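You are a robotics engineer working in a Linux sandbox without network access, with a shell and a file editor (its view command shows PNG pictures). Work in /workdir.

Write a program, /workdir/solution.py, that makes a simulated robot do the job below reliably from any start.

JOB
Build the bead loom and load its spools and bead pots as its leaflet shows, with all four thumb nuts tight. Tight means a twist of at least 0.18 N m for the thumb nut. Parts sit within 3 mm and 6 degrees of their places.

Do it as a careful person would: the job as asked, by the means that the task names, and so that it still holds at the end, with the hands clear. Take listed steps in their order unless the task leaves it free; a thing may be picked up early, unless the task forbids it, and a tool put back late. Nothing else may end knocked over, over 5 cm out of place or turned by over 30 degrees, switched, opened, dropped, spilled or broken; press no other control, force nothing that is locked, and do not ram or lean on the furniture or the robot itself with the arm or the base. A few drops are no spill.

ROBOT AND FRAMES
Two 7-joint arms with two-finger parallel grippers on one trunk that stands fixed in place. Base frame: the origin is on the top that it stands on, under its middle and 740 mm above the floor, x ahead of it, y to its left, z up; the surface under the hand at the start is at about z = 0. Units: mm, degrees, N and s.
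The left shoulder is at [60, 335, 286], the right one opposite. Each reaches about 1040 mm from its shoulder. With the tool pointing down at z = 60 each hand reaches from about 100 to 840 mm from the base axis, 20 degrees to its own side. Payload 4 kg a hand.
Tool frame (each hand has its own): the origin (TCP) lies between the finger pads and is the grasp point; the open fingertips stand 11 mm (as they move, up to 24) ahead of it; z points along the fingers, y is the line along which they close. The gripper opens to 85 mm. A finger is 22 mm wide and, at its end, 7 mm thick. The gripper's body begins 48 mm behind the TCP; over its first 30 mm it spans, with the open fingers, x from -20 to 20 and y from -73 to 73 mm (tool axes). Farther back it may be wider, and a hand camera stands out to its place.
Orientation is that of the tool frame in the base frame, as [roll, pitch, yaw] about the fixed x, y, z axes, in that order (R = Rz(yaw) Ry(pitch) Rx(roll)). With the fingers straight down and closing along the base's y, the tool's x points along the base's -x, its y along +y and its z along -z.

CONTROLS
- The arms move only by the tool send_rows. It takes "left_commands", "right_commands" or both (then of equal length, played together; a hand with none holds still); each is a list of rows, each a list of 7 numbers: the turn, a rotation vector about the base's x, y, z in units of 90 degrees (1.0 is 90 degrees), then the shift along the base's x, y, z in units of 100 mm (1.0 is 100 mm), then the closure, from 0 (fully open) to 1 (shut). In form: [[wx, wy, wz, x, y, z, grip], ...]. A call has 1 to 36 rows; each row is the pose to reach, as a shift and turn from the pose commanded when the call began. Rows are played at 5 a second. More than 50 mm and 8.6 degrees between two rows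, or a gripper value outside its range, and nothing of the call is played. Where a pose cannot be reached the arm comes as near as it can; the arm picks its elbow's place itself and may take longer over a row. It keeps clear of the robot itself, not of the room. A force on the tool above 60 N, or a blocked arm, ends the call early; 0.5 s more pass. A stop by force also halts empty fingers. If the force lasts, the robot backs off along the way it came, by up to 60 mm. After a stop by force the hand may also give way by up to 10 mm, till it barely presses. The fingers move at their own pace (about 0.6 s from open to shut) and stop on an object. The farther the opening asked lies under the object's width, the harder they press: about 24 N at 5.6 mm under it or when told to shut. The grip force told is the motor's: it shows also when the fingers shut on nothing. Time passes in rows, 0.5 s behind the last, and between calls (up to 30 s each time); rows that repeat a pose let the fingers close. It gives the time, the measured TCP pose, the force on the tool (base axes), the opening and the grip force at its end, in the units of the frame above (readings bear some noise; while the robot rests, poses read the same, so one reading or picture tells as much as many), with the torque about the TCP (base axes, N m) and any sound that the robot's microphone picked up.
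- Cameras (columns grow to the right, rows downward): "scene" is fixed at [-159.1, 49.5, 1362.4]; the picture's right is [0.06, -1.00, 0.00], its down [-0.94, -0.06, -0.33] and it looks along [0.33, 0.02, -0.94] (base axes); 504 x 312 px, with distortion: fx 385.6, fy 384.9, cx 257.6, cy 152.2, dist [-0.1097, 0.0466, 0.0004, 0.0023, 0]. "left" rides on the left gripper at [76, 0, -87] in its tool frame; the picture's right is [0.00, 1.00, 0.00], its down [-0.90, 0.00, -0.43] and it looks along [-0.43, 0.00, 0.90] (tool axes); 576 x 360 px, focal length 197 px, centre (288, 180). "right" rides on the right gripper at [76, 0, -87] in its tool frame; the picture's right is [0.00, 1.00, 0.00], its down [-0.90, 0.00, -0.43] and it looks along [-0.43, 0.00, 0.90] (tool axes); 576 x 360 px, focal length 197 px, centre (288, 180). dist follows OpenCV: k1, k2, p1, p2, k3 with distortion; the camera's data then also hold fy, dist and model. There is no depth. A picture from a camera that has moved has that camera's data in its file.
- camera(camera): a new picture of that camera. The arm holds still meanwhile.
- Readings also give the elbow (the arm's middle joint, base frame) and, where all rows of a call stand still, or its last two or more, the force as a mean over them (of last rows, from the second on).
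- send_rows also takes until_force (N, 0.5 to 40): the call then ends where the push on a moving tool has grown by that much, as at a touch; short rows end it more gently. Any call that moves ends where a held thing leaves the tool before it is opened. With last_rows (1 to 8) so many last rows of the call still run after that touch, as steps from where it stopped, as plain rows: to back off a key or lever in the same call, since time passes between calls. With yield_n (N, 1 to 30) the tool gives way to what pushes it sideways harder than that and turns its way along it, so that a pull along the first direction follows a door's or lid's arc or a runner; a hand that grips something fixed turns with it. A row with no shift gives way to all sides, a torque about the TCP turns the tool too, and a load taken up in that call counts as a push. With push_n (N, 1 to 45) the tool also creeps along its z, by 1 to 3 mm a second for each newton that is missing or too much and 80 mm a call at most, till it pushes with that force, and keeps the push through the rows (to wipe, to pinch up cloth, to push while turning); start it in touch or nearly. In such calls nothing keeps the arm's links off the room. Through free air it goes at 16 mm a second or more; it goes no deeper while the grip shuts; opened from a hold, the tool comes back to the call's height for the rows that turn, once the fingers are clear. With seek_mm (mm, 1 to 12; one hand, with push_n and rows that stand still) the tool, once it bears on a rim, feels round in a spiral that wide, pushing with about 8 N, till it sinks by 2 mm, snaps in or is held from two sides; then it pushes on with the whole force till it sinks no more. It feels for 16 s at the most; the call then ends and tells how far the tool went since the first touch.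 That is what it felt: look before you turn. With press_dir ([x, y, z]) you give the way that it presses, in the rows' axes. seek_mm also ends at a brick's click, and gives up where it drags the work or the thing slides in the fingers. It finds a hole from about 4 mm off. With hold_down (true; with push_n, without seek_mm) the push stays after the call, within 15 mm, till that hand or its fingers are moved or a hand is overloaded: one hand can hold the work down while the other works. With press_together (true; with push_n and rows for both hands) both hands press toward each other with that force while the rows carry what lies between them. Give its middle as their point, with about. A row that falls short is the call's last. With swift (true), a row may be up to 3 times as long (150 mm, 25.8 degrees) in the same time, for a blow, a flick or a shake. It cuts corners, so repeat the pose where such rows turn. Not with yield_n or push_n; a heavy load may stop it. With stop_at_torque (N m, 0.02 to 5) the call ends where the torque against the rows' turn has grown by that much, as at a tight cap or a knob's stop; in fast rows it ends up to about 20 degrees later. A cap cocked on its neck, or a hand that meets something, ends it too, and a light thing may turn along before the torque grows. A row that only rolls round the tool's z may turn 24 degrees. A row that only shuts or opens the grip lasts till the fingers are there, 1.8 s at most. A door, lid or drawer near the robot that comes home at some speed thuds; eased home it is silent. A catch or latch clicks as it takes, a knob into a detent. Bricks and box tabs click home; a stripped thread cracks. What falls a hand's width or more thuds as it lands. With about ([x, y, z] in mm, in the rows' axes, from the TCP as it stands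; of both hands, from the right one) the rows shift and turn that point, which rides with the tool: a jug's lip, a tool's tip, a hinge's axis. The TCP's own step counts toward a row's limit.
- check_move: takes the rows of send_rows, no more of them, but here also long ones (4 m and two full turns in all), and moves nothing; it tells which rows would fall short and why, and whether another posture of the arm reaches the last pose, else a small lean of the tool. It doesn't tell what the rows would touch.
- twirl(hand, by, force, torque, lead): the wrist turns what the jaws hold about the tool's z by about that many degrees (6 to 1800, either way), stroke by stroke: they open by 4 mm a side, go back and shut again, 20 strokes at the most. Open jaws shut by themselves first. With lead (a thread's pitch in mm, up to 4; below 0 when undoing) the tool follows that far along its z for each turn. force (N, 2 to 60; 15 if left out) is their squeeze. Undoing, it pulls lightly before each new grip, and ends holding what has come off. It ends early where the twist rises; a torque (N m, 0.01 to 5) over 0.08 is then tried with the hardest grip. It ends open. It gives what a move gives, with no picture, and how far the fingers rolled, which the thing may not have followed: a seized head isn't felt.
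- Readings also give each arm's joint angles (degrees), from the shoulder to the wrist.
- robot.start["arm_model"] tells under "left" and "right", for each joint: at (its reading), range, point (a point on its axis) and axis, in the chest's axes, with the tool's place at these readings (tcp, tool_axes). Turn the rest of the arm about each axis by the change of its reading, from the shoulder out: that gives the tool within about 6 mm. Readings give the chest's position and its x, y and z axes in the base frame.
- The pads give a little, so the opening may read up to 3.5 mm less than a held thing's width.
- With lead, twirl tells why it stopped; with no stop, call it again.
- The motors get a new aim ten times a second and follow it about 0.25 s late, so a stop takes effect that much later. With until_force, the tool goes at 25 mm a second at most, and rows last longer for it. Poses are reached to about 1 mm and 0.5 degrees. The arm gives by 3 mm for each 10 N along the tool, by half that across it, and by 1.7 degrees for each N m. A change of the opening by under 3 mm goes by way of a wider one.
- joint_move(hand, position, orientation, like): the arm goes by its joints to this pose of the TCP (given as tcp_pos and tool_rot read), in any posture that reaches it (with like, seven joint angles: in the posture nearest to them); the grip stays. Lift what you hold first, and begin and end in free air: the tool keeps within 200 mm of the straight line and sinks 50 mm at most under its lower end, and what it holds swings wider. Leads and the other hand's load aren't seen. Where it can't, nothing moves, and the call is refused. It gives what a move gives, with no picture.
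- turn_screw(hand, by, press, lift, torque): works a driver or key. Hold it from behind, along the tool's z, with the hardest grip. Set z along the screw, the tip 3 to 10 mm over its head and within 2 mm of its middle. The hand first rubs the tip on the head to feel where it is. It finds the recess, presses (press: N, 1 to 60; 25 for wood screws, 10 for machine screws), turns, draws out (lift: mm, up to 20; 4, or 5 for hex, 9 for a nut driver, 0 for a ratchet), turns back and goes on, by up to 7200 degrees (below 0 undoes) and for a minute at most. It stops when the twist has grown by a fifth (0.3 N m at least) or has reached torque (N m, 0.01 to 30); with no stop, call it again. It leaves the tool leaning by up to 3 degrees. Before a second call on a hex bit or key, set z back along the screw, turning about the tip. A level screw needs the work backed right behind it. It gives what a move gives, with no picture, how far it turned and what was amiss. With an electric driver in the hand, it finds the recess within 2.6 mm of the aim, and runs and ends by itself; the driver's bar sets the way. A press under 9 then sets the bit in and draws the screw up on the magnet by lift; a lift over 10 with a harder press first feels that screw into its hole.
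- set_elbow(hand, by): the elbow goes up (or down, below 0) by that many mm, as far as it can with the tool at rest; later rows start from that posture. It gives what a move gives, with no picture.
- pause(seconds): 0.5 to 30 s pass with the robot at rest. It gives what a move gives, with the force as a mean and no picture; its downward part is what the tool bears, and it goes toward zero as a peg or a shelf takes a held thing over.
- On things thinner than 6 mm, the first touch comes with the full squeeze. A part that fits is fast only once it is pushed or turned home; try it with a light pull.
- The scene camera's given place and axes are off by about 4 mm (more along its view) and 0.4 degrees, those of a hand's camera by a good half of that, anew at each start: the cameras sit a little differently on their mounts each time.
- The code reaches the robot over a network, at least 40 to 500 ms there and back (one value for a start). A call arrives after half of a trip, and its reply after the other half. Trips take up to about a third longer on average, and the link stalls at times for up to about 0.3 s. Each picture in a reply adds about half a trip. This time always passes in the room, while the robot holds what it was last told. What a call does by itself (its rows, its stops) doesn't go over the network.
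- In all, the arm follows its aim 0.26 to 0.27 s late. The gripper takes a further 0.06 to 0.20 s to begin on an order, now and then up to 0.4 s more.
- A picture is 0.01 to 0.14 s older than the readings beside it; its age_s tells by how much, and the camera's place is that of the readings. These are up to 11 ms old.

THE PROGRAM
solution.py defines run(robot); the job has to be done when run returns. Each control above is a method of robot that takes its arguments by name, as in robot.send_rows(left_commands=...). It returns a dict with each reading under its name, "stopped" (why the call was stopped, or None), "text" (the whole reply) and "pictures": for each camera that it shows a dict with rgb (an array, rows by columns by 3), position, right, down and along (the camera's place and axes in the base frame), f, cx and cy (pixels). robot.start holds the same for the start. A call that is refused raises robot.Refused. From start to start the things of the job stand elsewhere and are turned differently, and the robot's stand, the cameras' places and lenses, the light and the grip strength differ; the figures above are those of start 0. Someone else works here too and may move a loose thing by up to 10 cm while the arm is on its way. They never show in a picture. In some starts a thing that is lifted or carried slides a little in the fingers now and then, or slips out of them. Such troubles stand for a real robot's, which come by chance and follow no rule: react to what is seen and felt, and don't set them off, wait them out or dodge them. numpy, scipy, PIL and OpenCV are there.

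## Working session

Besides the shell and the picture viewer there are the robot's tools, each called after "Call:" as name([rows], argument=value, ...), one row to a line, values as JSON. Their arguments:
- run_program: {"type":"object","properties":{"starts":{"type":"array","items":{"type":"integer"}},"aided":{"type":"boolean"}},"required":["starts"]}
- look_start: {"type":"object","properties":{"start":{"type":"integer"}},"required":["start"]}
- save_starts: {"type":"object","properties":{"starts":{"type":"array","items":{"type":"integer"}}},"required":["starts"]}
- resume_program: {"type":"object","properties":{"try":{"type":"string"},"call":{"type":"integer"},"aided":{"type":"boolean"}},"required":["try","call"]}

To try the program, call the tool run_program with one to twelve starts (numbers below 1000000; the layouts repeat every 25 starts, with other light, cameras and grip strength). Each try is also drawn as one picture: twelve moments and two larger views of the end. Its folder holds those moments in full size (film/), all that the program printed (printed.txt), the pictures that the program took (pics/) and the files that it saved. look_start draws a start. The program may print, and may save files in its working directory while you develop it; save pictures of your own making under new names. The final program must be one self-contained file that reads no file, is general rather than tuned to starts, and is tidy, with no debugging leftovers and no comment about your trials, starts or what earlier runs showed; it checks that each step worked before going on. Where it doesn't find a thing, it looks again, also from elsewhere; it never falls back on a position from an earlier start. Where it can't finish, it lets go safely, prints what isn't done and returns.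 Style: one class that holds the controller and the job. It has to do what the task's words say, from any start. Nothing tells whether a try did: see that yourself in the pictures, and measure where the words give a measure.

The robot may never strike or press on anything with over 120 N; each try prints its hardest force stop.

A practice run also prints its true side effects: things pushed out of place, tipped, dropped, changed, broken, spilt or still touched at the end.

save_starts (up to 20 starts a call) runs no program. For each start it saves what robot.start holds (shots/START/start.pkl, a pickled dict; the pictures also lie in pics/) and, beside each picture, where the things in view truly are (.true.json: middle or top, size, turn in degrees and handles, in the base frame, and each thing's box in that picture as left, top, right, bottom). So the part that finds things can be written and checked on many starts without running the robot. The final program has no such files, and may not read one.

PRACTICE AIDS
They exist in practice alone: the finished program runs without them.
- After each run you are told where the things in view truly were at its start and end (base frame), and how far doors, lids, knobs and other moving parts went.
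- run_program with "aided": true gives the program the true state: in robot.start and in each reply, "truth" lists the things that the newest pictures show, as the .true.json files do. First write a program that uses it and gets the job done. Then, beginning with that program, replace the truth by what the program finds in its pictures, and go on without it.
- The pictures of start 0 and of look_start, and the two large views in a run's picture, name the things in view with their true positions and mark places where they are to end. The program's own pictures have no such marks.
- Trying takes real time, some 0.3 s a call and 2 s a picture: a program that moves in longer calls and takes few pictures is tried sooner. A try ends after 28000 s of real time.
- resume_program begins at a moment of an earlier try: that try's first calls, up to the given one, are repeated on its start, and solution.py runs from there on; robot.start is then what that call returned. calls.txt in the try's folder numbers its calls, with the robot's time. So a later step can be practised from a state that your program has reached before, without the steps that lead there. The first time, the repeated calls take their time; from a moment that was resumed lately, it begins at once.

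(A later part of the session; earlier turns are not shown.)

```bash
cd /workdir && cat src/c_arm.py src/m_class.py
```

```text
# ---------------------------------------------------------------- the robot's body

DOWN = pitch(180)
MOUNT = np.array([[0, -0.9027, -0.4303, 75.67], [1, 0, 0, 0], [0, -0.4303, 0.9027, -87], [0, 0, 0, 1]])
WRIST = 310             # from the TCP back to the wrist's middle
COLUMN = 47             # the radius of an arm's column
ELBOW = 76              # and of its elbow
TRAVEL = 130            # the hand's lowest point crosses the table at this height
ALL_JOINTS, BUT_SWIVEL = [0, 1, 2, 3, 4, 5, 6], [0, 1, 3, 4, 5, 6]
PARKED = (0, -25, 0, 60, 0, 60)
HIGH_POSTURES = [(15, 95, 70), (-5, 95, 55), (-20, 120, 80)]     # shoulder, elbow and wrist, for getting round things


def fingertip(gap):
    """How far the fingertips stand ahead of the TCP."""
    return np.sqrt(57.5 ** 2 - (gap / 2 - 5.7) ** 2) - 33


def hand_boxes(shut, wide):
    """The hand as boxes (low corner, high corner) in the tool's frame, for y >= 0, as its gap goes
    from shut to wide: first the fingers and the palm, then what is mounted on the wrist."""
    y, out, tip, back = shut / 2, wide / 2, fingertip(shut), fingertip(wide)
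    return np.array([[(-11.5, y, back - 38), (11.5, out + 7.5, tip)],
                     [(-11, y, back - 40), (11, out + 13.5, tip - 6)],
                     [(-17, y, back - 52), (17, out + 34, tip - 35)],
                     [(-20, 4 + shut / 5, -95), (20, 63 + 0.16 * wide, tip - 50)],
                     [(-20, 0, -100), (20, 40, -48)],
                     [(-59, 0, -125), (-28, 23, -78)],
                     [(36, 0, -123), (100, 25, -77)],
                     [(30, 0, -183), (88, 49, -140)]])


@cache
def hand_points(shut, wide):
    """Points all over the hand as its gap goes from shut to wide."""
    y, out, tip, back = shut / 2, wide / 2, fingertip(shut), fingertip(wide)
    knuckle = min(61 + 0.17 * wide, 68)
    finger = [(y, tip), (y + 7.5, tip), (out + 7.5, back), (out + 7.5, back - 6), (out + 13.5, back - 6),
              (out + 13.5, back - 38), (y, back - 38)]
    link = [(y, tip - 38), (y + 13.5, tip - 36), (out + 29, back - 43), (out + 31, back - 48), (knuckle, -57 - 0.27 * shut),
            (knuckle, -70 - 0.27 * wide), (41, -100), (0, -100), (0, -48)]
    palm = [(y + 1, tip - 42), (out + 15, back - 42), (41, -75), (41, -130), (0, -130), (0, -48)]
    half = np.vstack([prism(finger, 11.3, 4), prism(link, 15, 7), prism(palm, 20, 8)])
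    mounted = [skin(box(low * (1, 0, 1) - high * Y, high, 'black'), 9) for low, high in hand_boxes(shut, wide)[5:]]
    return np.vstack([half, half * (1, -1, 1), skin(rod(39, -135, -92, 'black'), 9), *mounted])


def corners(boxes):
    """The corners of hand boxes and of their mirror images."""
    picks = grid((0, 1), (0, 1), (0, 1))
    points = (boxes[:, :1] + picks * (boxes[:, 1:] - boxes[:, :1])).reshape(-1, 3)
    return np.vstack([points, points * (1, -1, 1)])


def box_distance(boxes, points):
    """Signed distance of points in the tool's frame from the nearest hand box."""
    x, y, z = (points[..., k].astype(np.float32) for k in range(3))
    y = np.abs(y)
    least = np.full(x.shape, np.inf, np.float32)
    for low, high in boxes.astype(np.float32):
        dx, dz = np.maximum(low[0] - x, x - high[0]), np.maximum(low[2] - z, z - high[2])
        dy = np.maximum(low[1] - y, y - high[1]) if low[1] > 0 else y - high[1]
        outer = np.sqrt(np.maximum(dx, 0) ** 2 + np.maximum(dy, 0) ** 2 + np.maximum(dz, 0) ** 2)
        least = np.minimum(least, outer + np.minimum(np.maximum(np.maximum(dx, dy), dz), 0))
    return least


def balls(points, radius):
    """Rows of x, y, z and radius."""
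    points = np.asarray(points, float)
    return np.concatenate([points, np.full(points.shape[:-1] + (1,), float(radius))], -1)


def forward(arm, joints):
    """For rows of joint angles: the tool's poses, and each joint's point and axis."""
    joints = np.atleast_2d(joints)
    turn, shift = np.tile(np.eye(3), (len(joints), 1, 1)), np.tile(arm.chest, (len(joints), 1))
    points, axes = [], []
    for j, (axis, point) in enumerate(zip(arm.axis, arm.point)):
        cross = np.cross(np.eye(3), axis)
        angle = np.radians(joints[:, j] - arm.at[j])[:, None, None]
        points.append(turn @ point + shift)
        axes.append(turn @ axis)
        turn = turn @ (np.eye(3) + np.sin(angle) * cross + (1 - np.cos(angle)) * cross @ cross)
        shift = points[-1] - turn @ point
    tools = np.tile(np.eye(4), (len(joints), 1, 1))
    tools[:, :3, :3], tools[:, :3, 3] = turn @ arm.tool_axes.T, turn @ arm.tcp + shift
    return tools, np.stack(points, 1), np.stack(axes, 1)


def approach(arm, joints, tools, free, rounds):
    """The joint angles, brought toward the tool poses with the least change of the free joints;
    and whether each pose is reached inside the joints' ranges."""
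    joints = np.array(np.broadcast_to(joints, (len(tools), 7)), float)
    low, high = arm.range[:, 0] + (2, 2, 2, 23, 2, 2, 8), arm.range[:, 1] - (2, 2, 2, 2, 2, 2, 8)
    for _ in range(rounds):
        now, points, axes = forward(arm, joints)
        miss = np.c_[tools[:, :3, 3] - now[:, :3, 3], 300 * np.radians(turn_between(now, tools))]
        moves = np.concatenate([np.cross(axes, now[:, None, :3, 3] - points), 300 * axes], 2)[:, free]
        change = np.degrees(moves @ np.linalg.solve(moves.transpose(0, 2, 1) @ moves + 25 * np.eye(6), miss[..., None]))
        joints[:, free] += change[..., 0] / np.maximum(np.abs(change).max(1) / 25, 1)
        joints[:, :6] = np.clip(joints[:, :6], low[:6], high[:6])
    return joints, (norm(miss) < 0.5) & (joints[:, 6] > low[6]) & (joints[:, 6] < high[6])


def solve_joints(arm, tools, swivel=0.0):
    """Elbow-up joint angles for the tool poses, with the third joint at swivel; and whether each pose is reached."""
    wrist = tools[:, :3, 3] - WRIST * tools[:, :3, 2] - arm.chest - arm.point[0]
    joints = np.tile([0.0, 30, 0, 100, 0, 60, 0], (len(tools), 1))
    joints[:, 2] = swivel
    joints[:, 0] = np.degrees(np.arctan2(wrist[:, 1], wrist[:, 0])) * np.sign(arm.axis[0, 2])
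    now, _, axes = forward(arm, joints)
    across = np.cross(now[:, :3, 0], tools[:, :3, 0]) + np.cross(now[:, :3, 1], tools[:, :3, 1])
    aligned = (now[:, :3, :2] * tools[:, :3, :2]).sum((1, 2))
    joints[:, 6] = np.degrees(np.arctan2((across * axes[:, 6]).sum(1), aligned))
    joints = approach(arm, joints, tools, BUT_SWIVEL, 14)[0]
    joints[:, 6] = (joints[:, 6] + 180) % 360 - 180
    return approach(arm, joints, tools, BUT_SWIVEL, 1)


def follow(arm, joints, path):
    """Where the arm's own choice of posture takes the joints along a path of tool poses; and whether it gets there."""
    for tools in path:
        joints = approach(arm, joints, tools, ALL_JOINTS, 1)[0]
    return approach(arm, joints, path[-1], ALL_JOINTS, 3)


def arm_balls(arm, joints):
    """Balls that cover the arm from its shoulder to the gripper's body, for rows of joint angles."""
    tools, points, _ = forward(arm, joints)
    flange = tools[:, :3, 3] - 130 * tools[:, :3, 2]
    links = [(points[:, 1], points[:, 3], 54, 9), (points[:, 3], points[:, 5], 48, 7), (points[:, 5], flange, 42, 7)]
    return np.concatenate([balls(np.linspace(a, b, count + 1, axis=1)[:, 1:], radius)
                           for a, b, radius, count in links] + [balls(points[:, 3:4], ELBOW)], 1)


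def stand_balls(arms):
    """Balls that cover the arms' columns and the mast between them."""
    found = [balls(grid([0], [0], range(0, 1000, 25)), 20), balls(grid([0], [0], (10, 40)), 52),
             balls(grid(range(-90, 31, 20), (-12, 12), (85, 110)), 28)]
    for arm in arms:
        x, y, _ = arm.chest + arm.point[0]
        found += [balls(grid([x], [y], range(0, 160, 20)), COLUMN), balls(grid([x], [y], range(180, 310, 25)), COLUMN + 5)]
    return np.vstack(found)


class LoomBuilder:
    """The controller and the job."""

    def __init__(self, robot):
        self.robot = robot
        self.reply = robot.start
        self.arms = {hand: self.describe_arm(hand) for hand in ('left', 'right')}
        self.stand = stand_balls(self.arms.values())
        self.corner = None          # the green mat's far left corner
        self.base = None            # the loom's base
        self.things = []            # all that has been found: the base, the rack and the parts
        self.leaflets = []
        self.clutter = np.zeros((0, 4))
        self.views = []             # the pictures of the first look round
        self.turned = Counter()     # for each stud, how far the fingers have turned its nut
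        self.tight = set()          # the studs whose nuts are tight
        self.failures = []          # the arms and tool poses with which something went wrong

    # ------------------------------------------------------------ readings and plain moves

    def describe_arm(self, hand):
        model = self.robot.start['arm_model'][hand]
        arm = SimpleNamespace(hand=hand, chest=np.array(self.reply['chest position'], float), mount=MOUNT,
                              calibrated=False, tint=np.array([4.75, -0.03, 0.18]), parked=False, closure=0.0, held=None,
                              **{key: np.array(model[key], float)
                                 for key in ('at', 'range', 'point', 'axis', 'tcp', 'tool_axes')})
        arm.axis /= norm(arm.axis)[:, None]
        arm.clockwise = np.sign(arm.axis[6] @ arm.tool_axes[2])
        arm.aim = self.tool(arm)
        return arm

    def other(self, arm):
        return self.arms['right' if arm.hand == 'left' else 'left']

    def tool(self, arm):
        m = pose(self.reply[arm.hand + '_tcp_pos'])
        m[:3, :3] = Rotation.from_euler('xyz', self.reply[arm.hand + '_tool_rot'], degrees=True).as_matrix()
        return m

    def joints(self, arm):
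        return np.array(self.reply[arm.hand + '_joint angles'], float)

    def gap(self, arm):
        return float(np.clip(self.reply[arm.hand + '_finger_gap'], 0, 85))

    def rows_to(self, arm, target, step):
        turn, shift = turn_between(arm.aim, target), target[:3, 3] - arm.aim[:3, 3]
        count = int(np.clip(np.ceil(max(norm(shift) / step, norm(turn) / 5)), 1, 34))
        return {arm.hand + '_commands': [[*map(float, min(i / count, 1) * np.r_[turn / 90, shift / 100]), arm.closure]
                                         for i in range(1, count + 2)]}

    def can_slide(self, arm, target):
        return 'fall short' not in self.robot.check_move(**self.rows_to(arm, target, 25))['text']

    def arrived(self, arm, target):
        """Whether the last move ended at its target; if not, the next one starts from where the tool is."""
        reached = not self.reply['stopped'] and norm(self.tool(arm)[:3, 3] - target[:3, 3]) < 5
        arm.aim = target if reached else self.tool(arm)
        return reached

    def slide(self, arm, target, step=25.0, **guard):
        """Moves the tool on a straight line. Returns whether it got there."""
        self.reply = self.robot.send_rows(**self.rows_to(arm, target, step), **guard)
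        return self.arrived(arm, target)

    def creep(self, arm, target, force=5):
        """Slides slowly, and stops at a touch."""
        return self.slide(arm, target, step=5, until_force=force)

    def settle(self, arm, target, tolerance=0.6):
        """Takes out what the joints' friction has left between the tool and its target."""
        for _ in range(3):
            miss = target[:3, 3] - self.tool(arm)[:3, 3]
            if norm(miss * (1, 1, 0.7)) < tolerance:
                break
            if not self.creep(arm, pose(0.7 * miss) @ arm.aim):
                break
        arm.aim = pose(target[:3, 3] - arm.aim[:3, 3]) @ arm.aim

    def rise(self, arm):
        """Lifts the hand, and what it holds, straight up to where it can travel."""
        for _ in range(2):
            height = TRAVEL - lowest(self.tool(arm), corners(self.carried_boxes(arm)))
            if height < 10 or self.slide(arm, raised(arm.aim, height)):
                break

    def set_gap(self, arm, gap):
        arm.closure = float(np.clip(1 - gap / 85, 0, 1))
        self.reply = self.robot.send_rows(**{arm.hand + '_commands': [[0.0] * 6 + [arm.closure]] * 2})
        if self.reply['stopped']:
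            arm.aim = self.tool(arm)

    # ------------------------------------------------------------ keeping clear

    def obstacles(self, but=None):
        """Balls for all that stands on the table, and for the leaflets."""
        return np.vstack([balls(cloud_of(t), 0.3) for t in self.things if t is not but]
                         + [balls(cloud_of(t), 3) for t in self.leaflets] + [self.clutter])

    def wall_room(self, points):
        return (self.corner + WALLS - points[..., :2]).min(-1)

    def hand_room(self, tools, boxes, obstacles):
        """How far the hand stays from the walls, the stand and the obstacles at each tool pose."""
        outline = carry(tools, corners(boxes))
        room = self.wall_room(outline).min(1) - 3
        low, high = outline.min(1), outline.max(1)
        obstacles = np.vstack([obstacles, self.stand + (0, 0, 0, 4)])
        reach = obstacles[:, 3:] + 15
        obstacles = obstacles[((obstacles[:, :3] > low.min(0) - reach) & (obstacles[:, :3] < high.max(0) + reach)).all(1)]
        reach = obstacles[:, 3:] + 15
        for i in np.flatnonzero(room > 0):
            near = obstacles[((obstacles[:, :3] > low[i] - reach) & (obstacles[:, :3] < high[i] + reach)).all(1)]
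            local = (near[:, :3] - tools[i, :3, 3]) @ tools[i, :3, :3]
            room[i] = (box_distance(boxes, local) - near[:, 3]).min(initial=min(room[i], 15))
        return room

    def arm_room(self, arm, joints, obstacles, other_joints):
        """How far the arm's links stay from everything else, for each row of joint angles."""
        links = arm_balls(arm, joints)
        room = (self.wall_room(links) - links[..., 3]).min(1)
        room = np.minimum(room, (links[..., 2] - links[..., 3]).min(1) - 15)
        own = norm(self.stand[:, :2] - (arm.chest + arm.point[0])[:2]) < 1
        other = self.other(arm)
        other_hand = carry(forward(other, other_joints)[0][0], grid((-30, 50), [0], (-110, -50)).tolist() + [(0, 0, 0)])
        shunned = self.stand + np.outer(np.abs(self.stand[:, 1]) > 100, (0, 0, 0, 11))
        robot = np.vstack([shunned[~own], arm_balls(other, other_joints)[0], balls(other_hand, 65)])
        for group, which in ((robot, links), (self.stand[own], links[:, 12:])):
            gaps = norm(which[:, :, None, :3] - group[:, :3]) - which[:, :, None, 3] - group[:, 3]
            room = np.minimum(room, gaps.min((1, 2)) - 15)
        low = links[..., 2] - links[..., 3] < obstacles[:, 2].max() + 20
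        if low.any():
            gaps = np.full(low.shape, np.inf)
            gaps[low] = KDTree(obstacles[:, :3]).query(links[low][:, :3], distance_upper_bound=90)[0] - links[low][:, 3]
            room = np.minimum(room, gaps.min(1) - 3)
        return room

    def carried_boxes(self, arm):
        """The hand as it is now, with what it holds."""
        boxes = hand_boxes(self.gap(arm), self.gap(arm))
        if arm.held is None:
            return boxes
        cloud = carry(arm.held.grip, SHAPES[arm.held.kind].cloud)
        cloud[:, 1] = np.abs(cloud[:, 1])
        return np.vstack([boxes, [[(cloud[:, 0].min(), 0, cloud[:, 2].min()), cloud.max(0)]]])

    def way_is_clear(self, arm, a, b, obstacles):
        """Whether the arm can go straight from the joint angles a to b."""
        joints = np.linspace(a, b, int(np.abs(b - a).max() / 4) + 3)
        tools = forward(arm, joints)[0]
        path = tools[:, :3, 3]
        line = np.linspace(path[0], path[-1], 30)
        if norm(path[:, None] - line).min(1).max() > 170 or path[:, 2].min() < line[:, 2].min() - 35:
            return False
        boxes = self.carried_boxes(arm)
        room = np.minimum(self.hand_room(tools, boxes, obstacles),
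                          self.arm_room(arm, joints, obstacles, self.joints(self.other(arm))))
        room = np.minimum(room, carry(tools, corners(boxes))[..., 2].min(1) - 90)
        progress = np.linspace(0, 1, len(room)) * np.abs(b - a).max()
        wanted = np.minimum(np.minimum(room[0] + progress / 4, room[-1] + progress[::-1] / 4), 12)
        return bool((room >= wanted - 1).all())

    def find_way(self, arm, goal):
        """Joint angles to pass on the way to the goal's, the goal's included; None if there is no way."""
        obstacles, start = self.obstacles(arm.held), self.joints(arm)
        if self.way_is_clear(arm, start, goal, obstacles):
            return [goal]
        ends = forward(arm, [start, goal])[0]
        stops = [approach(arm, [start, goal], raised(ends, height), BUT_SWIVEL, 10) for height in (70, 160)]
        stops = [q for joints, reached in stops for q in joints[reached]]
        turn = (start[6] + goal[6]) / 2
        headings = [(heading, turn) for heading in span(*sorted((start[0], goal[0])), 50)]
        for heading, turn in {*headings, (start[0], start[6]), (goal[0], goal[6]), (0, turn), (45, turn), (-45, turn)}:
            stops += [np.array([heading, lean, 0, elbow, 0, wrist, turn]) for lean, elbow, wrist in HIGH_POSTURES]
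        stops = np.array(stops)
        tools = forward(arm, stops)[0]
        roomy = np.minimum(self.hand_room(tools, self.carried_boxes(arm), obstacles),
                           self.arm_room(arm, stops, obstacles, self.joints(self.other(arm)))) > 3
        nodes = np.vstack([start, goal, stops[roomy]])
        cost = 50 + np.abs(nodes[:, None] - nodes).max(2)
        cost[0, 1] = cost[1, 0] = np.inf
        cost[np.abs(nodes[:, None, 0] - nodes[:, 0]) > 110] = np.inf
        tried = set()
        for _ in range(80):
            before = dijkstra(cost, indices=1, return_predecessors=True)[1]
            if before[0] < 0:
                break
            way = [0]
            while way[-1] != 1:
                way.append(before[way[-1]])
            for i, j in zip(way, way[1:]):
                if (i, j) not in tried and not self.way_is_clear(arm, nodes[i], nodes[j], obstacles):
                    cost[i, j] = cost[j, i] = np.inf
                    break
                tried.add((i, j))
            else:
                return list(nodes[way[1:]])
        return None

    def swing(self, arm, joints, tool):
        """Moves the joints straight to the tool pose, in the posture nearest to these angles. Returns whether it got there."""
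        try:
            self.reply = self.robot.joint_move(
                hand=arm.hand, position=tool[:3, 3].tolist(), like=joints.tolist(),
                orientation=Rotation.from_matrix(tool[:3, :3]).as_euler('xyz', degrees=True).tolist())
        except self.robot.Refused:
            return False
        arm.parked = False
        return self.arrived(arm, tool)

    def travel(self, arm, joints, target=None):
        """Takes the arm through free air to these joint angles, and its tool to the target. Returns whether it got there."""
        way = self.find_way(arm, joints)
        if way is None:
            return False
        tools = list(forward(arm, way)[0])
        if target is not None:
            tools[-1] = target
        return all(self.swing(arm, stop, tool) for stop, tool in zip(way, tools))

    def parked_joints(self, arm):
        return np.array([*PARKED, np.clip(self.joints(arm)[6], -150, 150)], float)

    def park(self, arm):
        """Stands the arm up, out of the other's way."""
        if not arm.parked:
            arm.parked = self.travel(arm, self.parked_joints(arm))
        return arm.parked

    def go(self, arm, joints, target):
        return self.park(self.other(arm)) and self.travel(arm, joints, target)

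    # ------------------------------------------------------------ looking

    def make_view(self, arm, picture):
        tool = self.tool(arm)
        axes = np.array([picture['right'], picture['down'], picture['along']]).T
        tool[:3, :3] = Rotation.from_matrix(axes @ MOUNT[:3, :3].T).as_matrix()
        view = SimpleNamespace(arm=arm, tool=tool, gap=self.gap(arm), rgb=sharpened(picture['rgb']))
        self.aim_view(view)
        return view

    def aim_view(self, view):
        """Sets the view's camera pose from what is known of its mount."""
        view.camera = view.tool @ view.arm.mount
        screen = hand_screen(view.arm.mount, view.gap, 2 if view.arm.calibrated else 8)
        view.screen = screened(screen, view.camera, self.stand)

    def snap(self, arm):
        return self.make_view(arm, self.robot.camera(camera=arm.hand)['pictures'][arm.hand])

    def find_room(self):
        """Finds the mat, and with it the walls and the leaflets."""
        self.views = [self.make_view(arm, self.robot.start['pictures'][hand]) for hand, arm in self.arms.items()]
        self.corner = find_mat(self.views)
        for hand in ('left', 'right', 'left'):
            if self.corner is None:
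                arm = self.arms[hand]
                self.slide(arm, raised(arm.aim, 60), until_force=8)
                self.views.append(self.snap(arm))
                self.corner = find_mat(self.views)
        if self.corner is not None:
            self.leaflets = [t for leaflet in LEAFLETS for t in self.leaflet_places(leaflet, [-20], (-60, 60))]
        return self.corner is not None

    def leaflet_places(self, leaflet, xs, ys):
        return [thing('leaflet', pose((*self.corner + shift, 0)) @ leaflet) for shift in grid(xs, ys)]

    def table_cells(self, step, widen=0):
        """Points over the part of the table where the kit may lie."""
        x, y = self.corner
        cells = grid(span(x - 570, x + 90 + widen, step), span(y - 700 - 2 * widen, y + 15, step), [15])
        hidden = (norm(cells[:, None, :2] - self.stand[:, :2]) < self.stand[:, 3]).any(1)
        for leaflet in LEAFLETS:
            hidden |= (cells[:, 0] > x - 5) & (np.abs(cells[:, 1] - y - leaflet[1, 3]) < 220)
        return cells[~hidden]

    def look_over(self, cells, times, arms, known=(), most=14, height=195):
        """Takes pictures until each cell has been seen from so many places, the known views included."""
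        low, high = cells.min(0) - 100, cells.max(0) + 100
        tools = np.array([pose((x, y, height), (0, 0, yaw)) @ pitch(tilt) @ DOWN
                          for x, y in grid(span(low[0], high[0], 85), span(low[1], high[1], 85))
                          for yaw in (0, 90, 180, 270) for tilt in (0, -25)])
        obstacles = self.obstacles()
        tools = tools[self.hand_room(tools, hand_boxes(85, 85), obstacles) > 12]
        screen = hand_screen(MOUNT, 85, 6)
        blockers = np.vstack([self.stand[::2], obstacles[obstacles[:, 2] > 45][::25] + (0, 0, 0, 12)])

        def worth(camera):
            _, _, clear = sighted(SimpleNamespace(camera=camera, screen=screen), cells)
            rays, to_blockers = cells - camera[:3, 3], blockers[:, :3] - camera[:3, 3]
            length = norm(rays)
            ahead = rays / length[:, None] @ to_blockers.T
            blocked = (ahead < length[:, None] - 20) & (norm(to_blockers) ** 2 - ahead ** 2 < blockers[:, 3] ** 2)
            return (clear & ~blocked.any(1)) * np.clip((500 - length) / 130, 0, 1)

        options = []
        for arm in arms:
            joints, reached = solve_joints(arm, tools)
            reached &= np.abs(joints[:, 0]) < 110
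            reached[reached] = self.arm_room(arm, joints[reached], obstacles, self.parked_joints(self.other(arm))) > 12
            options += [(arm, q, tool, worth(tool @ MOUNT)) for q, tool in zip(joints[reached], tools[reached])]
        views = list(known)
        for _ in range(most):
            lacking = np.maximum(times - sum(worth(v.camera) for v in views), np.zeros(len(cells)))
            options = [o for o in options if all(norm((o[2] @ MOUNT - v.camera)[:3, 3]) > 70 for v in views)]
            gains = np.array([np.minimum(gain, lacking) @ lacking / times for _, _, _, gain in options])
            if gains.max(initial=0) < 0.004 * len(cells):
                break
            effort = [500 + np.abs(q - self.joints(arm)).max() + 300 * arm.parked for arm, q, _, _ in options]
            arm, q, tool, _ = options.pop(np.argmax(gains / effort))
            if self.go(arm, q, tool):
                if self.gap(arm) < 80 and arm.held is None:
                    self.set_gap(arm, 85)
                views.append(self.snap(arm))
        return views[len(known):]
```

```bash
cd /workdir && cat src/n_search.py src/p_plan.py src/g_grip.py
```

```text
    # ------------------------------------------------------------ finding the kit

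    def lacking(self):
        return KIT + Counter(rack=1) - Counter(t.kind for t in self.things)

    def loose(self):
        return [t for t in self.things if t.kind in KIT and t.place is None and all(t is not a.held for a in self.arms.values())]

    def empty(self, places):
        return [place for place in places if all(t.place is not place for t in self.things)]

    def forget(self, item):
        self.things = [t for t in self.things if t is not item]

    def cells_round(self, point, radius):
        cells = self.table_cells(min(radius / 3, 30), widen=60)
        return cells[norm(cells[:, :2] - point[:2]) < radius]

    def maps_of(self, views, cells):
        return TableMaps(views, cells.min(0) - 30, cells.max(0) + 30)

    def calibrate(self, items):
        """Finds from the first look round how the cameras sit on the hands."""
        fit_mounts(items, self.views, self.things)
        for arm in self.arms.values():
            own = [view for view in self.views if view.arm is arm]
            arm.calibrated = sum(len(best_views(item, own, 3)) for item in items if own) > 2
        for view in self.views:
            self.aim_view(view)

    def find_kit(self):
        """Looks over the table for the base, the leaflets and the parts. Returns whether the base is there."""
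        arms, cells = list(self.arms.values()), self.table_cells(30)
        for height in (195, 240):
            self.views += self.look_over(cells, 3, arms, most=22, height=height)
            for arm in arms:
                arm.tint = mat_tint([view for view in self.views if view.arm is arm], self.corner, arm.tint)
            maps = TableMaps(self.views, self.corner - MAT - 60, self.corner + 20)
            places = maps.likely_poses('base', SHAPES['base'].rests[0], 1)
            if places:
                self.base = thing('base', places[0][1])
                self.things = [self.base]
                self.calibrate(self.things)
                if judged(self.base, self.views, []).score > LIKELY:
                    break
        else:
            return False
        corner = find_mat(self.views)
        self.corner = self.corner if corner is None else corner
        self.find_leaflets()
        for arm in arms:
            own = [view for view in self.views if view.arm is arm]
            self.views += self.look_over(self.cells_round(middle_of(self.base), 150), 3, [arm], own, most=3)
        self.calibrate([self.base])
        maps = self.maps_of(self.views, cells)
        self.things += find_things(maps, self.lacking(), self.things)
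        self.calibrate([t for t in self.things if resting(t)])
        spots = maps.odd_spots()
        spots = spots[spots[:, 1] < self.corner[1] + NEIGHBOUR]
        known = KDTree(np.vstack([cloud_of(t)[:, :2] for t in self.things]))
        self.clutter = balls(np.c_[spots, np.full(len(spots), 6)][known.query(spots)[0] > 10], 3)
        self.look_closer(maps)
        return True

    def find_leaflets(self):
        self.leaflets, slack = [], np.array([12, 15, 1e-3, 1e-3, 1e-3, 1e-3])
        for leaflet in LEAFLETS:
            fits = [fit(t, best_views(t, self.views, 6), self.things, slack, (9, 6, 4, 2, 1.5))
                    for t in self.leaflet_places(leaflet, (-16, 0), span(-60, 60, 20))]
            best = max(fits, key=lambda t: t.support)
            self.leaflets += [thing('leaflet', pose((0, y, 0)) @ best.pose) for y in (-10, 10)]

    def look_closer(self, maps):
        """Looks from near by at the places in the maps that are most like the parts still lacking."""
        for kind in self.lacking():
            visited = []
            for item in proposals(maps, kind, all_rests(kind), self.things):
                if not self.lacking()[kind] or len(visited) == 4:
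                    break
                if all(norm(middle_of(item) - place) > 50 for place in visited):
                    visited.append(middle_of(item))
                    self.search(self.cells_round(visited[-1], 40), times=4, height=160, trust=True)

    def search(self, cells, times=3, height=175, trust=False):
        """Looks over the cells anew: checks the things known to lie there, unless they are trusted, and finds lacking ones."""
        views = self.look_over(cells, times, self.ready_arms(), most=len(cells) // 30 + 2 * times, height=height) if len(cells) else []
        if not views:
            return None
        maps, region = self.maps_of(views, cells), KDTree(cells[:, :2])
        if not trust:
            self.sight_base(views, search=False)
            for item in self.loose() + [t for t in self.things if t.kind == 'rack']:
                if region.query(middle_of(item)[:2])[0] < 25:
                    seen = settled(item, views, [t for t in self.things if t is not item])
                    if seen.score > LIKELY:
                        item.pose = seen.pose
                    else:
                        self.forget(item)
        guesses = [thing(place.kind, self.base.pose @ raised(place.seat, height)) for step in STEPS for place in self.empty(step)
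                   for height in span(0, place.depth + THREAD, 6)]
        guesses = [t for t in guesses if region.query(middle_of(t)[:2])[0] < 25]
        self.things += find_things(maps, self.lacking(), self.things, guesses)
        return maps

    def find_again(self, kind, point):
        """Looks for a part that has gone: round the point, and then all over the table."""
        count = sum(t.kind == kind for t in self.things)
        for cells in (self.cells_round(point, 130), self.table_cells(30, widen=60)):
            maps = self.search(cells)
            if maps and sum(t.kind == kind for t in self.things) <= count:
                self.look_closer(maps)
            if sum(t.kind == kind for t in self.things) > count:
                return True
        return False

    def move_base(self, where):
        for item in self.things:
            if item.place:
                item.pose = where @ inverse(self.base.pose) @ item.pose
        self.base.pose = where

    def sight_base(self, views, search=True):
        """Corrects the base's place from the views, or finds it anew if it isn't there. Returns whether it was."""
        others = [t for t in self.things if t is not self.base]
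        seen = judged(self.base, views, others, reaches=(6, 4, 2, 1.5, 1.5))
        if seen.score > GLIMPSED and (search or seen.seen > 150):
            self.move_base(seen.pose)
            return True
        if search:
            cells = self.cells_round(middle_of(self.base), 250)
            views = self.look_over(cells, 2, self.ready_arms())
            places = self.maps_of(views, cells).likely_poses('base', SHAPES['base'].rests[0], 3)
            fits = [judged(thing('base', where @ spin(yaw)), views, []) for _, where in places for yaw in (0, 180)]
            best = max([judged(self.base, views, others)] + fits, key=lambda t: t.score)
            if best.score > GLIMPSED:
                self.move_base(best.pose)
        return False

    def ready_arms(self):
        return [arm for arm in self.arms.values() if arm.calibrated]

    # ------------------------------------------------------------ planning

    def site(self, item, poses, own=False):
        """The surroundings of a part that is to lie in one of these like poses; with own, it lies there now."""
        middle = middle_of(thing(item.kind, poses[0]))
        others = [t for t in self.things if t is not item] + self.leaflets
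        discs = np.vstack([self.stand + (0, 0, 0, 3), self.clutter])
        discs[np.flatnonzero(np.abs(self.stand[:, 1]) > 100), 3] = COLUMN
        return SimpleNamespace(kind=item.kind, poses=poses, obstacles=self.obstacles(item), known={},
                               ground=relief(middle, others, discs, self.corner + WALLS),
                               own=relief(middle, [item]) if own else None)

    def ways_down(self, site, grip, arms, stances=SQUARELY, sweep=0):
        """For each arm that can, the handiest way to come straight down on the part, or with it.
        With sweep, the hand must have room to roll on clockwise by that angle."""
        square = site.poses[np.isfinite(awkwardness(site.poses @ grip.tool))]
        found = []
        for extra in {stance[0] for stance in stances}:
            skews = np.array([stance[1:] for stance in stances if stance[0] == extra], float)
            shifts = np.array([pose(grip.held, (lean, 0, turn)) @ pose(aside * Y - grip.held) for aside, lean, turn in skews])
            tools = (square[:, None] @ grip.tool @ shifts).reshape(-1, 4, 4)
            gap = min(grip.width + extra, 85)
            cost = awkwardness(tools) + np.resize(np.abs(skews) @ (1 / 4, 1 / 10, 1 / 10), len(tools))
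            checks = [(site.ground, hand_points(grip.width, gap), roll) for roll in (span(-30, sweep + 30, 30) if sweep else [0])]
            kept = np.where(np.isfinite(cost), len(MARGINS), 0)
            for ground, points, roll in checks + [(site.own, hand_points(gap, gap), 0)] * (site.own is not None):
                kept[kept > 0] = np.minimum(kept[kept > 0], margins_kept(ground, tools[kept > 0] @ spin(roll), points))
            cost += MARGIN_COSTS[kept] + max(17 - extra, 0) / 10
            found += [(cost[i], tools[i], gap) for i in np.flatnonzero(kept)]
        best = {}
        for cost, tool, gap in sorted(found, key=lambda option: option[0]):
            best.setdefault(tuple(np.round(tool[:3, :2].ravel() * 6)), (cost, tool, gap))
        if not best:
            return {}
        cost, tools, gap = (np.repeat(column, 3, 0) for column in zip(*islice(best.values(), 30)))
        floor = lowest(tools, hand_points(grip.width, grip.width)[::3])
        tops = raised(tools, TRAVEL - np.minimum(floor, lowest(site.poses[0], SHAPES[site.kind].cloud)))
        clear = self.hand_room(tops, hand_boxes(grip.width, gap.max()), self.stand[:0]) > -4
        swivel, ways = np.resize([0, -30, 30], len(tools)), {}
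        for arm in arms:
            high, reached = solve_joints(arm, tops, swivel)
            good = np.flatnonzero(reached & clear)
            if not len(good):
                continue
            high = high[good]
            low, reached = follow(arm, high, np.linspace(tops[good], tools[good], 6)[1:])
            postures = [high, low]
            if sweep:
                reached &= np.abs(low[:, 6] + sweep * arm.clockwise) < arm.range[6, 1] - 8
                postures.append(follow(arm, low, [tools[good] @ spin(angle) for angle in span(15, STROKE + 30, 15)])[0])
            room = reached * np.min([self.arm_room(arm, joints, site.obstacles, self.parked_joints(self.other(arm)))
                                     for joints in postures], 0)
            total = (cost[good] + np.abs(swivel[good]) / 25 + np.maximum(15 - room, 0) ** 2 / 40 + 0.4 * arm.parked
                     + np.abs(high - self.joints(arm)).max(1) / 300 + self.misgivings(arm, tools[good])
                     + np.maximum(45 - high[:, 3], 0) / 10 + sweep / 100 * (low[:, 3] < 60))
            k = np.argmin(np.where(room > 0, total, np.inf))
            if room[k] > 0:
                i = good[k]
                ways[arm.hand] = SimpleNamespace(arm=arm, cost=total[k], tool=tools[i], top=tops[i], joints=high[k],
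                                                 gap=gap[i], floor=floor[i])
        return ways

    def misgivings(self, arm, tools):
        """A cost for tool poses like those with which something went wrong before."""
        return 6 * sum((norm(tools[:, :3, 3] - tool[:3, 3]) < 25) & (norm(turn_between(tool, tools)) < 40)
                       for failed, tool in self.failures if failed is arm) ** 2

    def seat_target(self, place):
        poses = variants(place.kind, self.base.pose @ raised(place.seat, THREAD * (place.kind == 'nut')))
        return SimpleNamespace(kind=place.kind, place=place, poses=poses[np.abs(poses[:, 2, 1]) < 0.01], cost=0)

    def table_targets(self, item):
        """Free places on the table to set a part down, in each way that it can lie, to take it anew."""
        model, targets = SHAPES[item.kind], []
        cells = self.table_cells(20)
        cells = cells[(np.abs(cells[:, :2] - self.corner + (220, 330)) < (180, 270)).all(1)]
        obstacles = np.vstack([self.obstacles(item), self.stand])
        room = KDTree(obstacles[obstacles[:, 2] < 100, :2]).query(cells[:, :2])[0]
        room = np.minimum(room, norm(cells[:, None, :2] - self.stand[:, :2]).min(1) - 110) - model.radius
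        remote = norm(cells[:, :2] - self.corner + (200, 400))
        for _ in range(3):
            spot = cells[np.argmax((room > 8) * (100 + np.minimum(room, 65) - remote / 20))] * (1, 1, 0)
            if room.max() <= 8:
                break
            room[norm(cells - spot) < 100] = 0
            for where, cost in layings(item.kind):
                alike = model.flips + [flip @ spin(180) for flip in model.flips if model.round and abs(where[2, 2]) < 0.99]
                poses = np.array([pose(spot, (0, 0, yaw)) @ where @ flip for yaw in range(0, 360, 15) for flip in alike])
                targets.append(SimpleNamespace(kind=item.kind, place=None, poses=poses, cost=STAGING * (1 + item.moves) + cost))
        return targets

    def cheapest(self, pairs, best=None):
        """The cheapest plan to take an item to a target, of these pairs; or the given one if none is better."""
        options, sites = [], {}
        for item, target in pairs:
            grips, lying = grips_of(item.kind), variants(item.kind, item.pose)
            tools = np.array([grip.tool for grip in grips])
            least = target.cost + sum(awkwardness(poses[:, None] @ tools).min(0) for poses in (lying, target.poses))
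            options += [(grip.cost + bound, item, lying, target, grip) for grip, bound in zip(grips, least)
                        if bound < np.inf and (grip.exact or not target.place)]

        def ways(owner, item, poses, grip, stances):
            if id(owner) not in sites:
                sites[id(owner)] = self.site(item, poses, own=owner is item)
            site, key = sites[id(owner)], (id(grip), id(stances))
            if key not in site.known:
                site.known[key] = self.ways_down(site, grip, self.ready_arms(), stances)
            return site.known[key]

        for bound, item, lying, target, grip in sorted(options, key=lambda option: option[0]):
            if best and bound > 0.85 * best.cost - 0.7:
                break
            for hand, take in ways(item, item, lying, grip, SQUARELY if target.place else ASKEW).items():
                if best is None or grip.cost + target.cost + take.cost < best.cost:
                    put = ways(target, item, target.poses, grip, SQUARELY).get(hand)
                    cost = grip.cost + target.cost + take.cost + put.cost if put else np.inf
                    if cost < (best.cost if best else np.inf):
                        best = SimpleNamespace(cost=cost, item=item, grip=grip, take=take, put=put, target=target)
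        return best

    def in_the_way(self, target):
        """The loose parts that lie where the target's part has to come down."""
        cloud = carry(target.poses[0], SHAPES[target.kind].cloud)
        footprint, found = KDTree(cloud[:, :2]), []
        for item in self.loose():
            points = cloud_of(item)
            if footprint.query(points[points[:, 2] > cloud[:, 2].min(), :2])[0].min(initial=np.inf) < 3:
                found.append(item)
        return found

    def plan(self, places):
        """How to go on filling the places: straight away, by way of the table, or by first moving a part aside."""
        targets = [self.seat_target(place) for place in places]
        blockers = [self.in_the_way(target) for target in targets]
        items = [item for item in self.loose() if any(item.kind == target.kind for target in targets)]
        best = self.cheapest([(item, target) for item in items for target, parts in zip(targets, blockers)
                              if item.kind == target.kind and all(part is item for part in parts)])
        if best is None or best.cost > 11:
            best = self.cheapest([(item, target) for item in items for target in self.table_targets(item)], best)
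        if best is None and items:
            wanted = np.array([middle_of(item) for item in items] + [target.poses[0][:3, 3] for target in targets])
            near = [t for t in self.loose() if t.moves == 0 and norm(wanted - middle_of(t)).min() < 60 + SHAPES[t.kind].radius]
            best = self.cheapest([(item, target) for item in near for target in self.table_targets(item)])
        return best
# ---------------------------------------------------------------- grips

STEEPEST = 64                           # the most that the hand leans from straight down
MARGINS = (1.5, 3, 5, 8)                # room beside the hand
MARGIN_COSTS = np.array([np.inf, 5, 2, 0.5, 0])
RELIEF_REACH = 230
STAGING = 8                             # the cost of setting a part down and taking it anew
DROPS = (0, 3, 8)                       # how high over the table it may be let go

# How the open hand may stand to its grip: (wider than the part by, off its middle by, leaning by, turned by).
SQUARELY = [(extra, 0, 0, 0) for extra in (17, 11, 7)]
ASKEW = [(extra, aside, lean, turn) for extra, aside in ((17, 0), (11, 0), (5, 0), (28, 0), (26, 8), (26, -8), (42, 16), (42, -16))
         for lean in (0, 10, -10, 20, -20) for turn in (0, 20, -20)]


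@cache
def grips_of(kind):
    """The ways to hold a part: the tool's pose in the part's frame, the point held (in the tool's),
    the part's width there, how unsure the hold is, and whether it is exact enough for seating the part."""
    model, found = SHAPES[kind], []
    sites = [(site, min(rank, 1), True) for rank, site in enumerate(model.grips)] + [(site, 3, False) for site in model.lifts]
    for (point, axis, width, depth), rank, exact in sites:
        angles = [0] if model.round and axis[2] else range(0, 360, 15)
        sides = [1] if model.round and not axis[2] else [1, -1]
        offsets = [(aside, deep, (aside != 0) + (deep < depth)) for aside in (0, -7, 7) for deep in {depth, min(depth, 4)}]
        for angle, side, (aside, deep, cost) in product(angles, sides, offsets + [(-9, 2, 6), (9, 2, 6)]):
            ahead = pose(turn=axis * angle)[:3, :3] @ (X if axis[1] else Y)
            tool, held = pose(point), np.array([aside, 0, fingertip(width) - deep])
            tool[:3, :3] = np.c_[np.cross(side * axis, ahead), side * axis, ahead]
            tool = tool @ pose(-held)
            if box_distance(hand_boxes(width, width), carry(inverse(tool), model.cloud)).min() > -0.6:
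                found.append(SimpleNamespace(tool=tool, held=held, width=width, cost=rank + cost, exact=exact))
    return found


def awkwardness(tools):
    """What it costs to come at a part with these tool poses: the hand's lean, and the slope along which it closes."""
    lean = np.degrees(np.arccos(np.clip(-tools[..., 2, 2], -1, 1)))
    slope = np.degrees(np.arcsin(np.clip(np.abs(tools[..., 2, 1]), 0, 1)))
    return np.where((lean < STEEPEST) & (slope < 50), (lean / 20) ** 2 + (slope / 9) ** 2, np.inf)


def lowest(tools, points):
    return (tools[..., 2, :3] @ points.T).min(-1) + tools[..., 2, 3]


@cache
def layings(kind):
    """The poses in which a part may be let go over the table, each with about what it costs to get it upright from there."""
    model, grips = SHAPES[kind], grips_of(kind)

    def handiness(where):
        tools = variants(kind, where)[:, None] @ np.array([grip.tool for grip in grips])
        floors = [lowest(tools[:, k], hand_points(grip.width, grip.width + 7)) for k, grip in enumerate(grips)]
        return np.where(np.transpose(floors) > 2, awkwardness(tools), np.inf).min(0)

    releases = [(np.argmin([tilt_from(rest, where) for rest in model.rests]), raised(where, drop), 2 * drop)
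                for where, drop in product(model.rests + model.tips, DROPS)]
    takes = np.array([handiness(rest) for rest in model.rests]) + [STAGING + grip.cost for grip in grips]
    moves = np.full((len(model.rests),) * 2, np.inf)
    for end, where, cost in releases:
        moves[end] = np.minimum(moves[end], cost + (takes + handiness(where)).min(1))
    left = np.minimum(dijkstra(moves, indices=0), 300)
    return [(where, cost + left[end]) for end, where, cost in releases]


def relief(middle, items, discs=(), walls=(np.inf, np.inf)):
    """How high the hand has to stay round a place, mm by mm, for each of the margins."""
    low = np.floor(middle[:2]) - RELIEF_REACH
    heights = np.zeros((2 * RELIEF_REACH,) * 2, np.float32)
    for x, y, z, radius in sorted(discs, key=lambda disc: disc[2] + disc[3]):
        cv2.circle(heights, (int(y - low[1]), int(x - low[0])), int(round(radius)), float(z + radius), -1)
    for item in items:
        cloud = cloud_of(item)[:, :2] - low
        (i0, j0), (i1, j1) = np.clip([cloud.min(0) - 1, cloud.max(0) + 2], 0, len(heights)).astype(int)
        if i0 < i1 and j0 < j1:
            eye = np.array([*middle[:2], 1e7])
            spots = grid(low[0] + np.arange(i0, i1) + 0.5, low[1] + np.arange(j0, j1) + 0.5, [0])
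            tops = eye[2] * (1 - depth_of(item, eye, spots - eye).min(0))
            heights[i0:i1, j0:j1] = np.maximum(heights[i0:i1, j0:j1], tops.reshape(i1 - i0, j1 - j0))
    i, j = np.clip(walls - low, 0, len(heights)).astype(int)
    heights[i:] = heights[:, j:] = 1e4
    brushes = [(np.hypot(*np.mgrid[-8:9, -8:9]) <= margin).astype(np.uint8) for margin in MARGINS]
    return SimpleNamespace(low=low, maps=np.stack([cv2.dilate(heights, brush) + 2 for brush in brushes], -1))


def margins_kept(ground, tools, points):
    """For each tool pose, how many of the margins the hand's points keep as they come straight down to it."""
    kept = np.full(len(tools), len(MARGINS))
    for some in (points[::23], points[::5], points):
        for batch in np.array_split(np.flatnonzero(kept), len(some) * np.count_nonzero(kept) // 400000 + 1):
            x, y, z = np.moveaxis(carry(tools[batch], some), -1, 0)
            i, j = (np.clip(v - start, 0, len(ground.maps) - 1).astype(int) for v, start in zip((x, y), ground.low))
            kept[batch] = (z[..., None] > ground.maps[i, j]).all(1).sum(1)
    return kept
```

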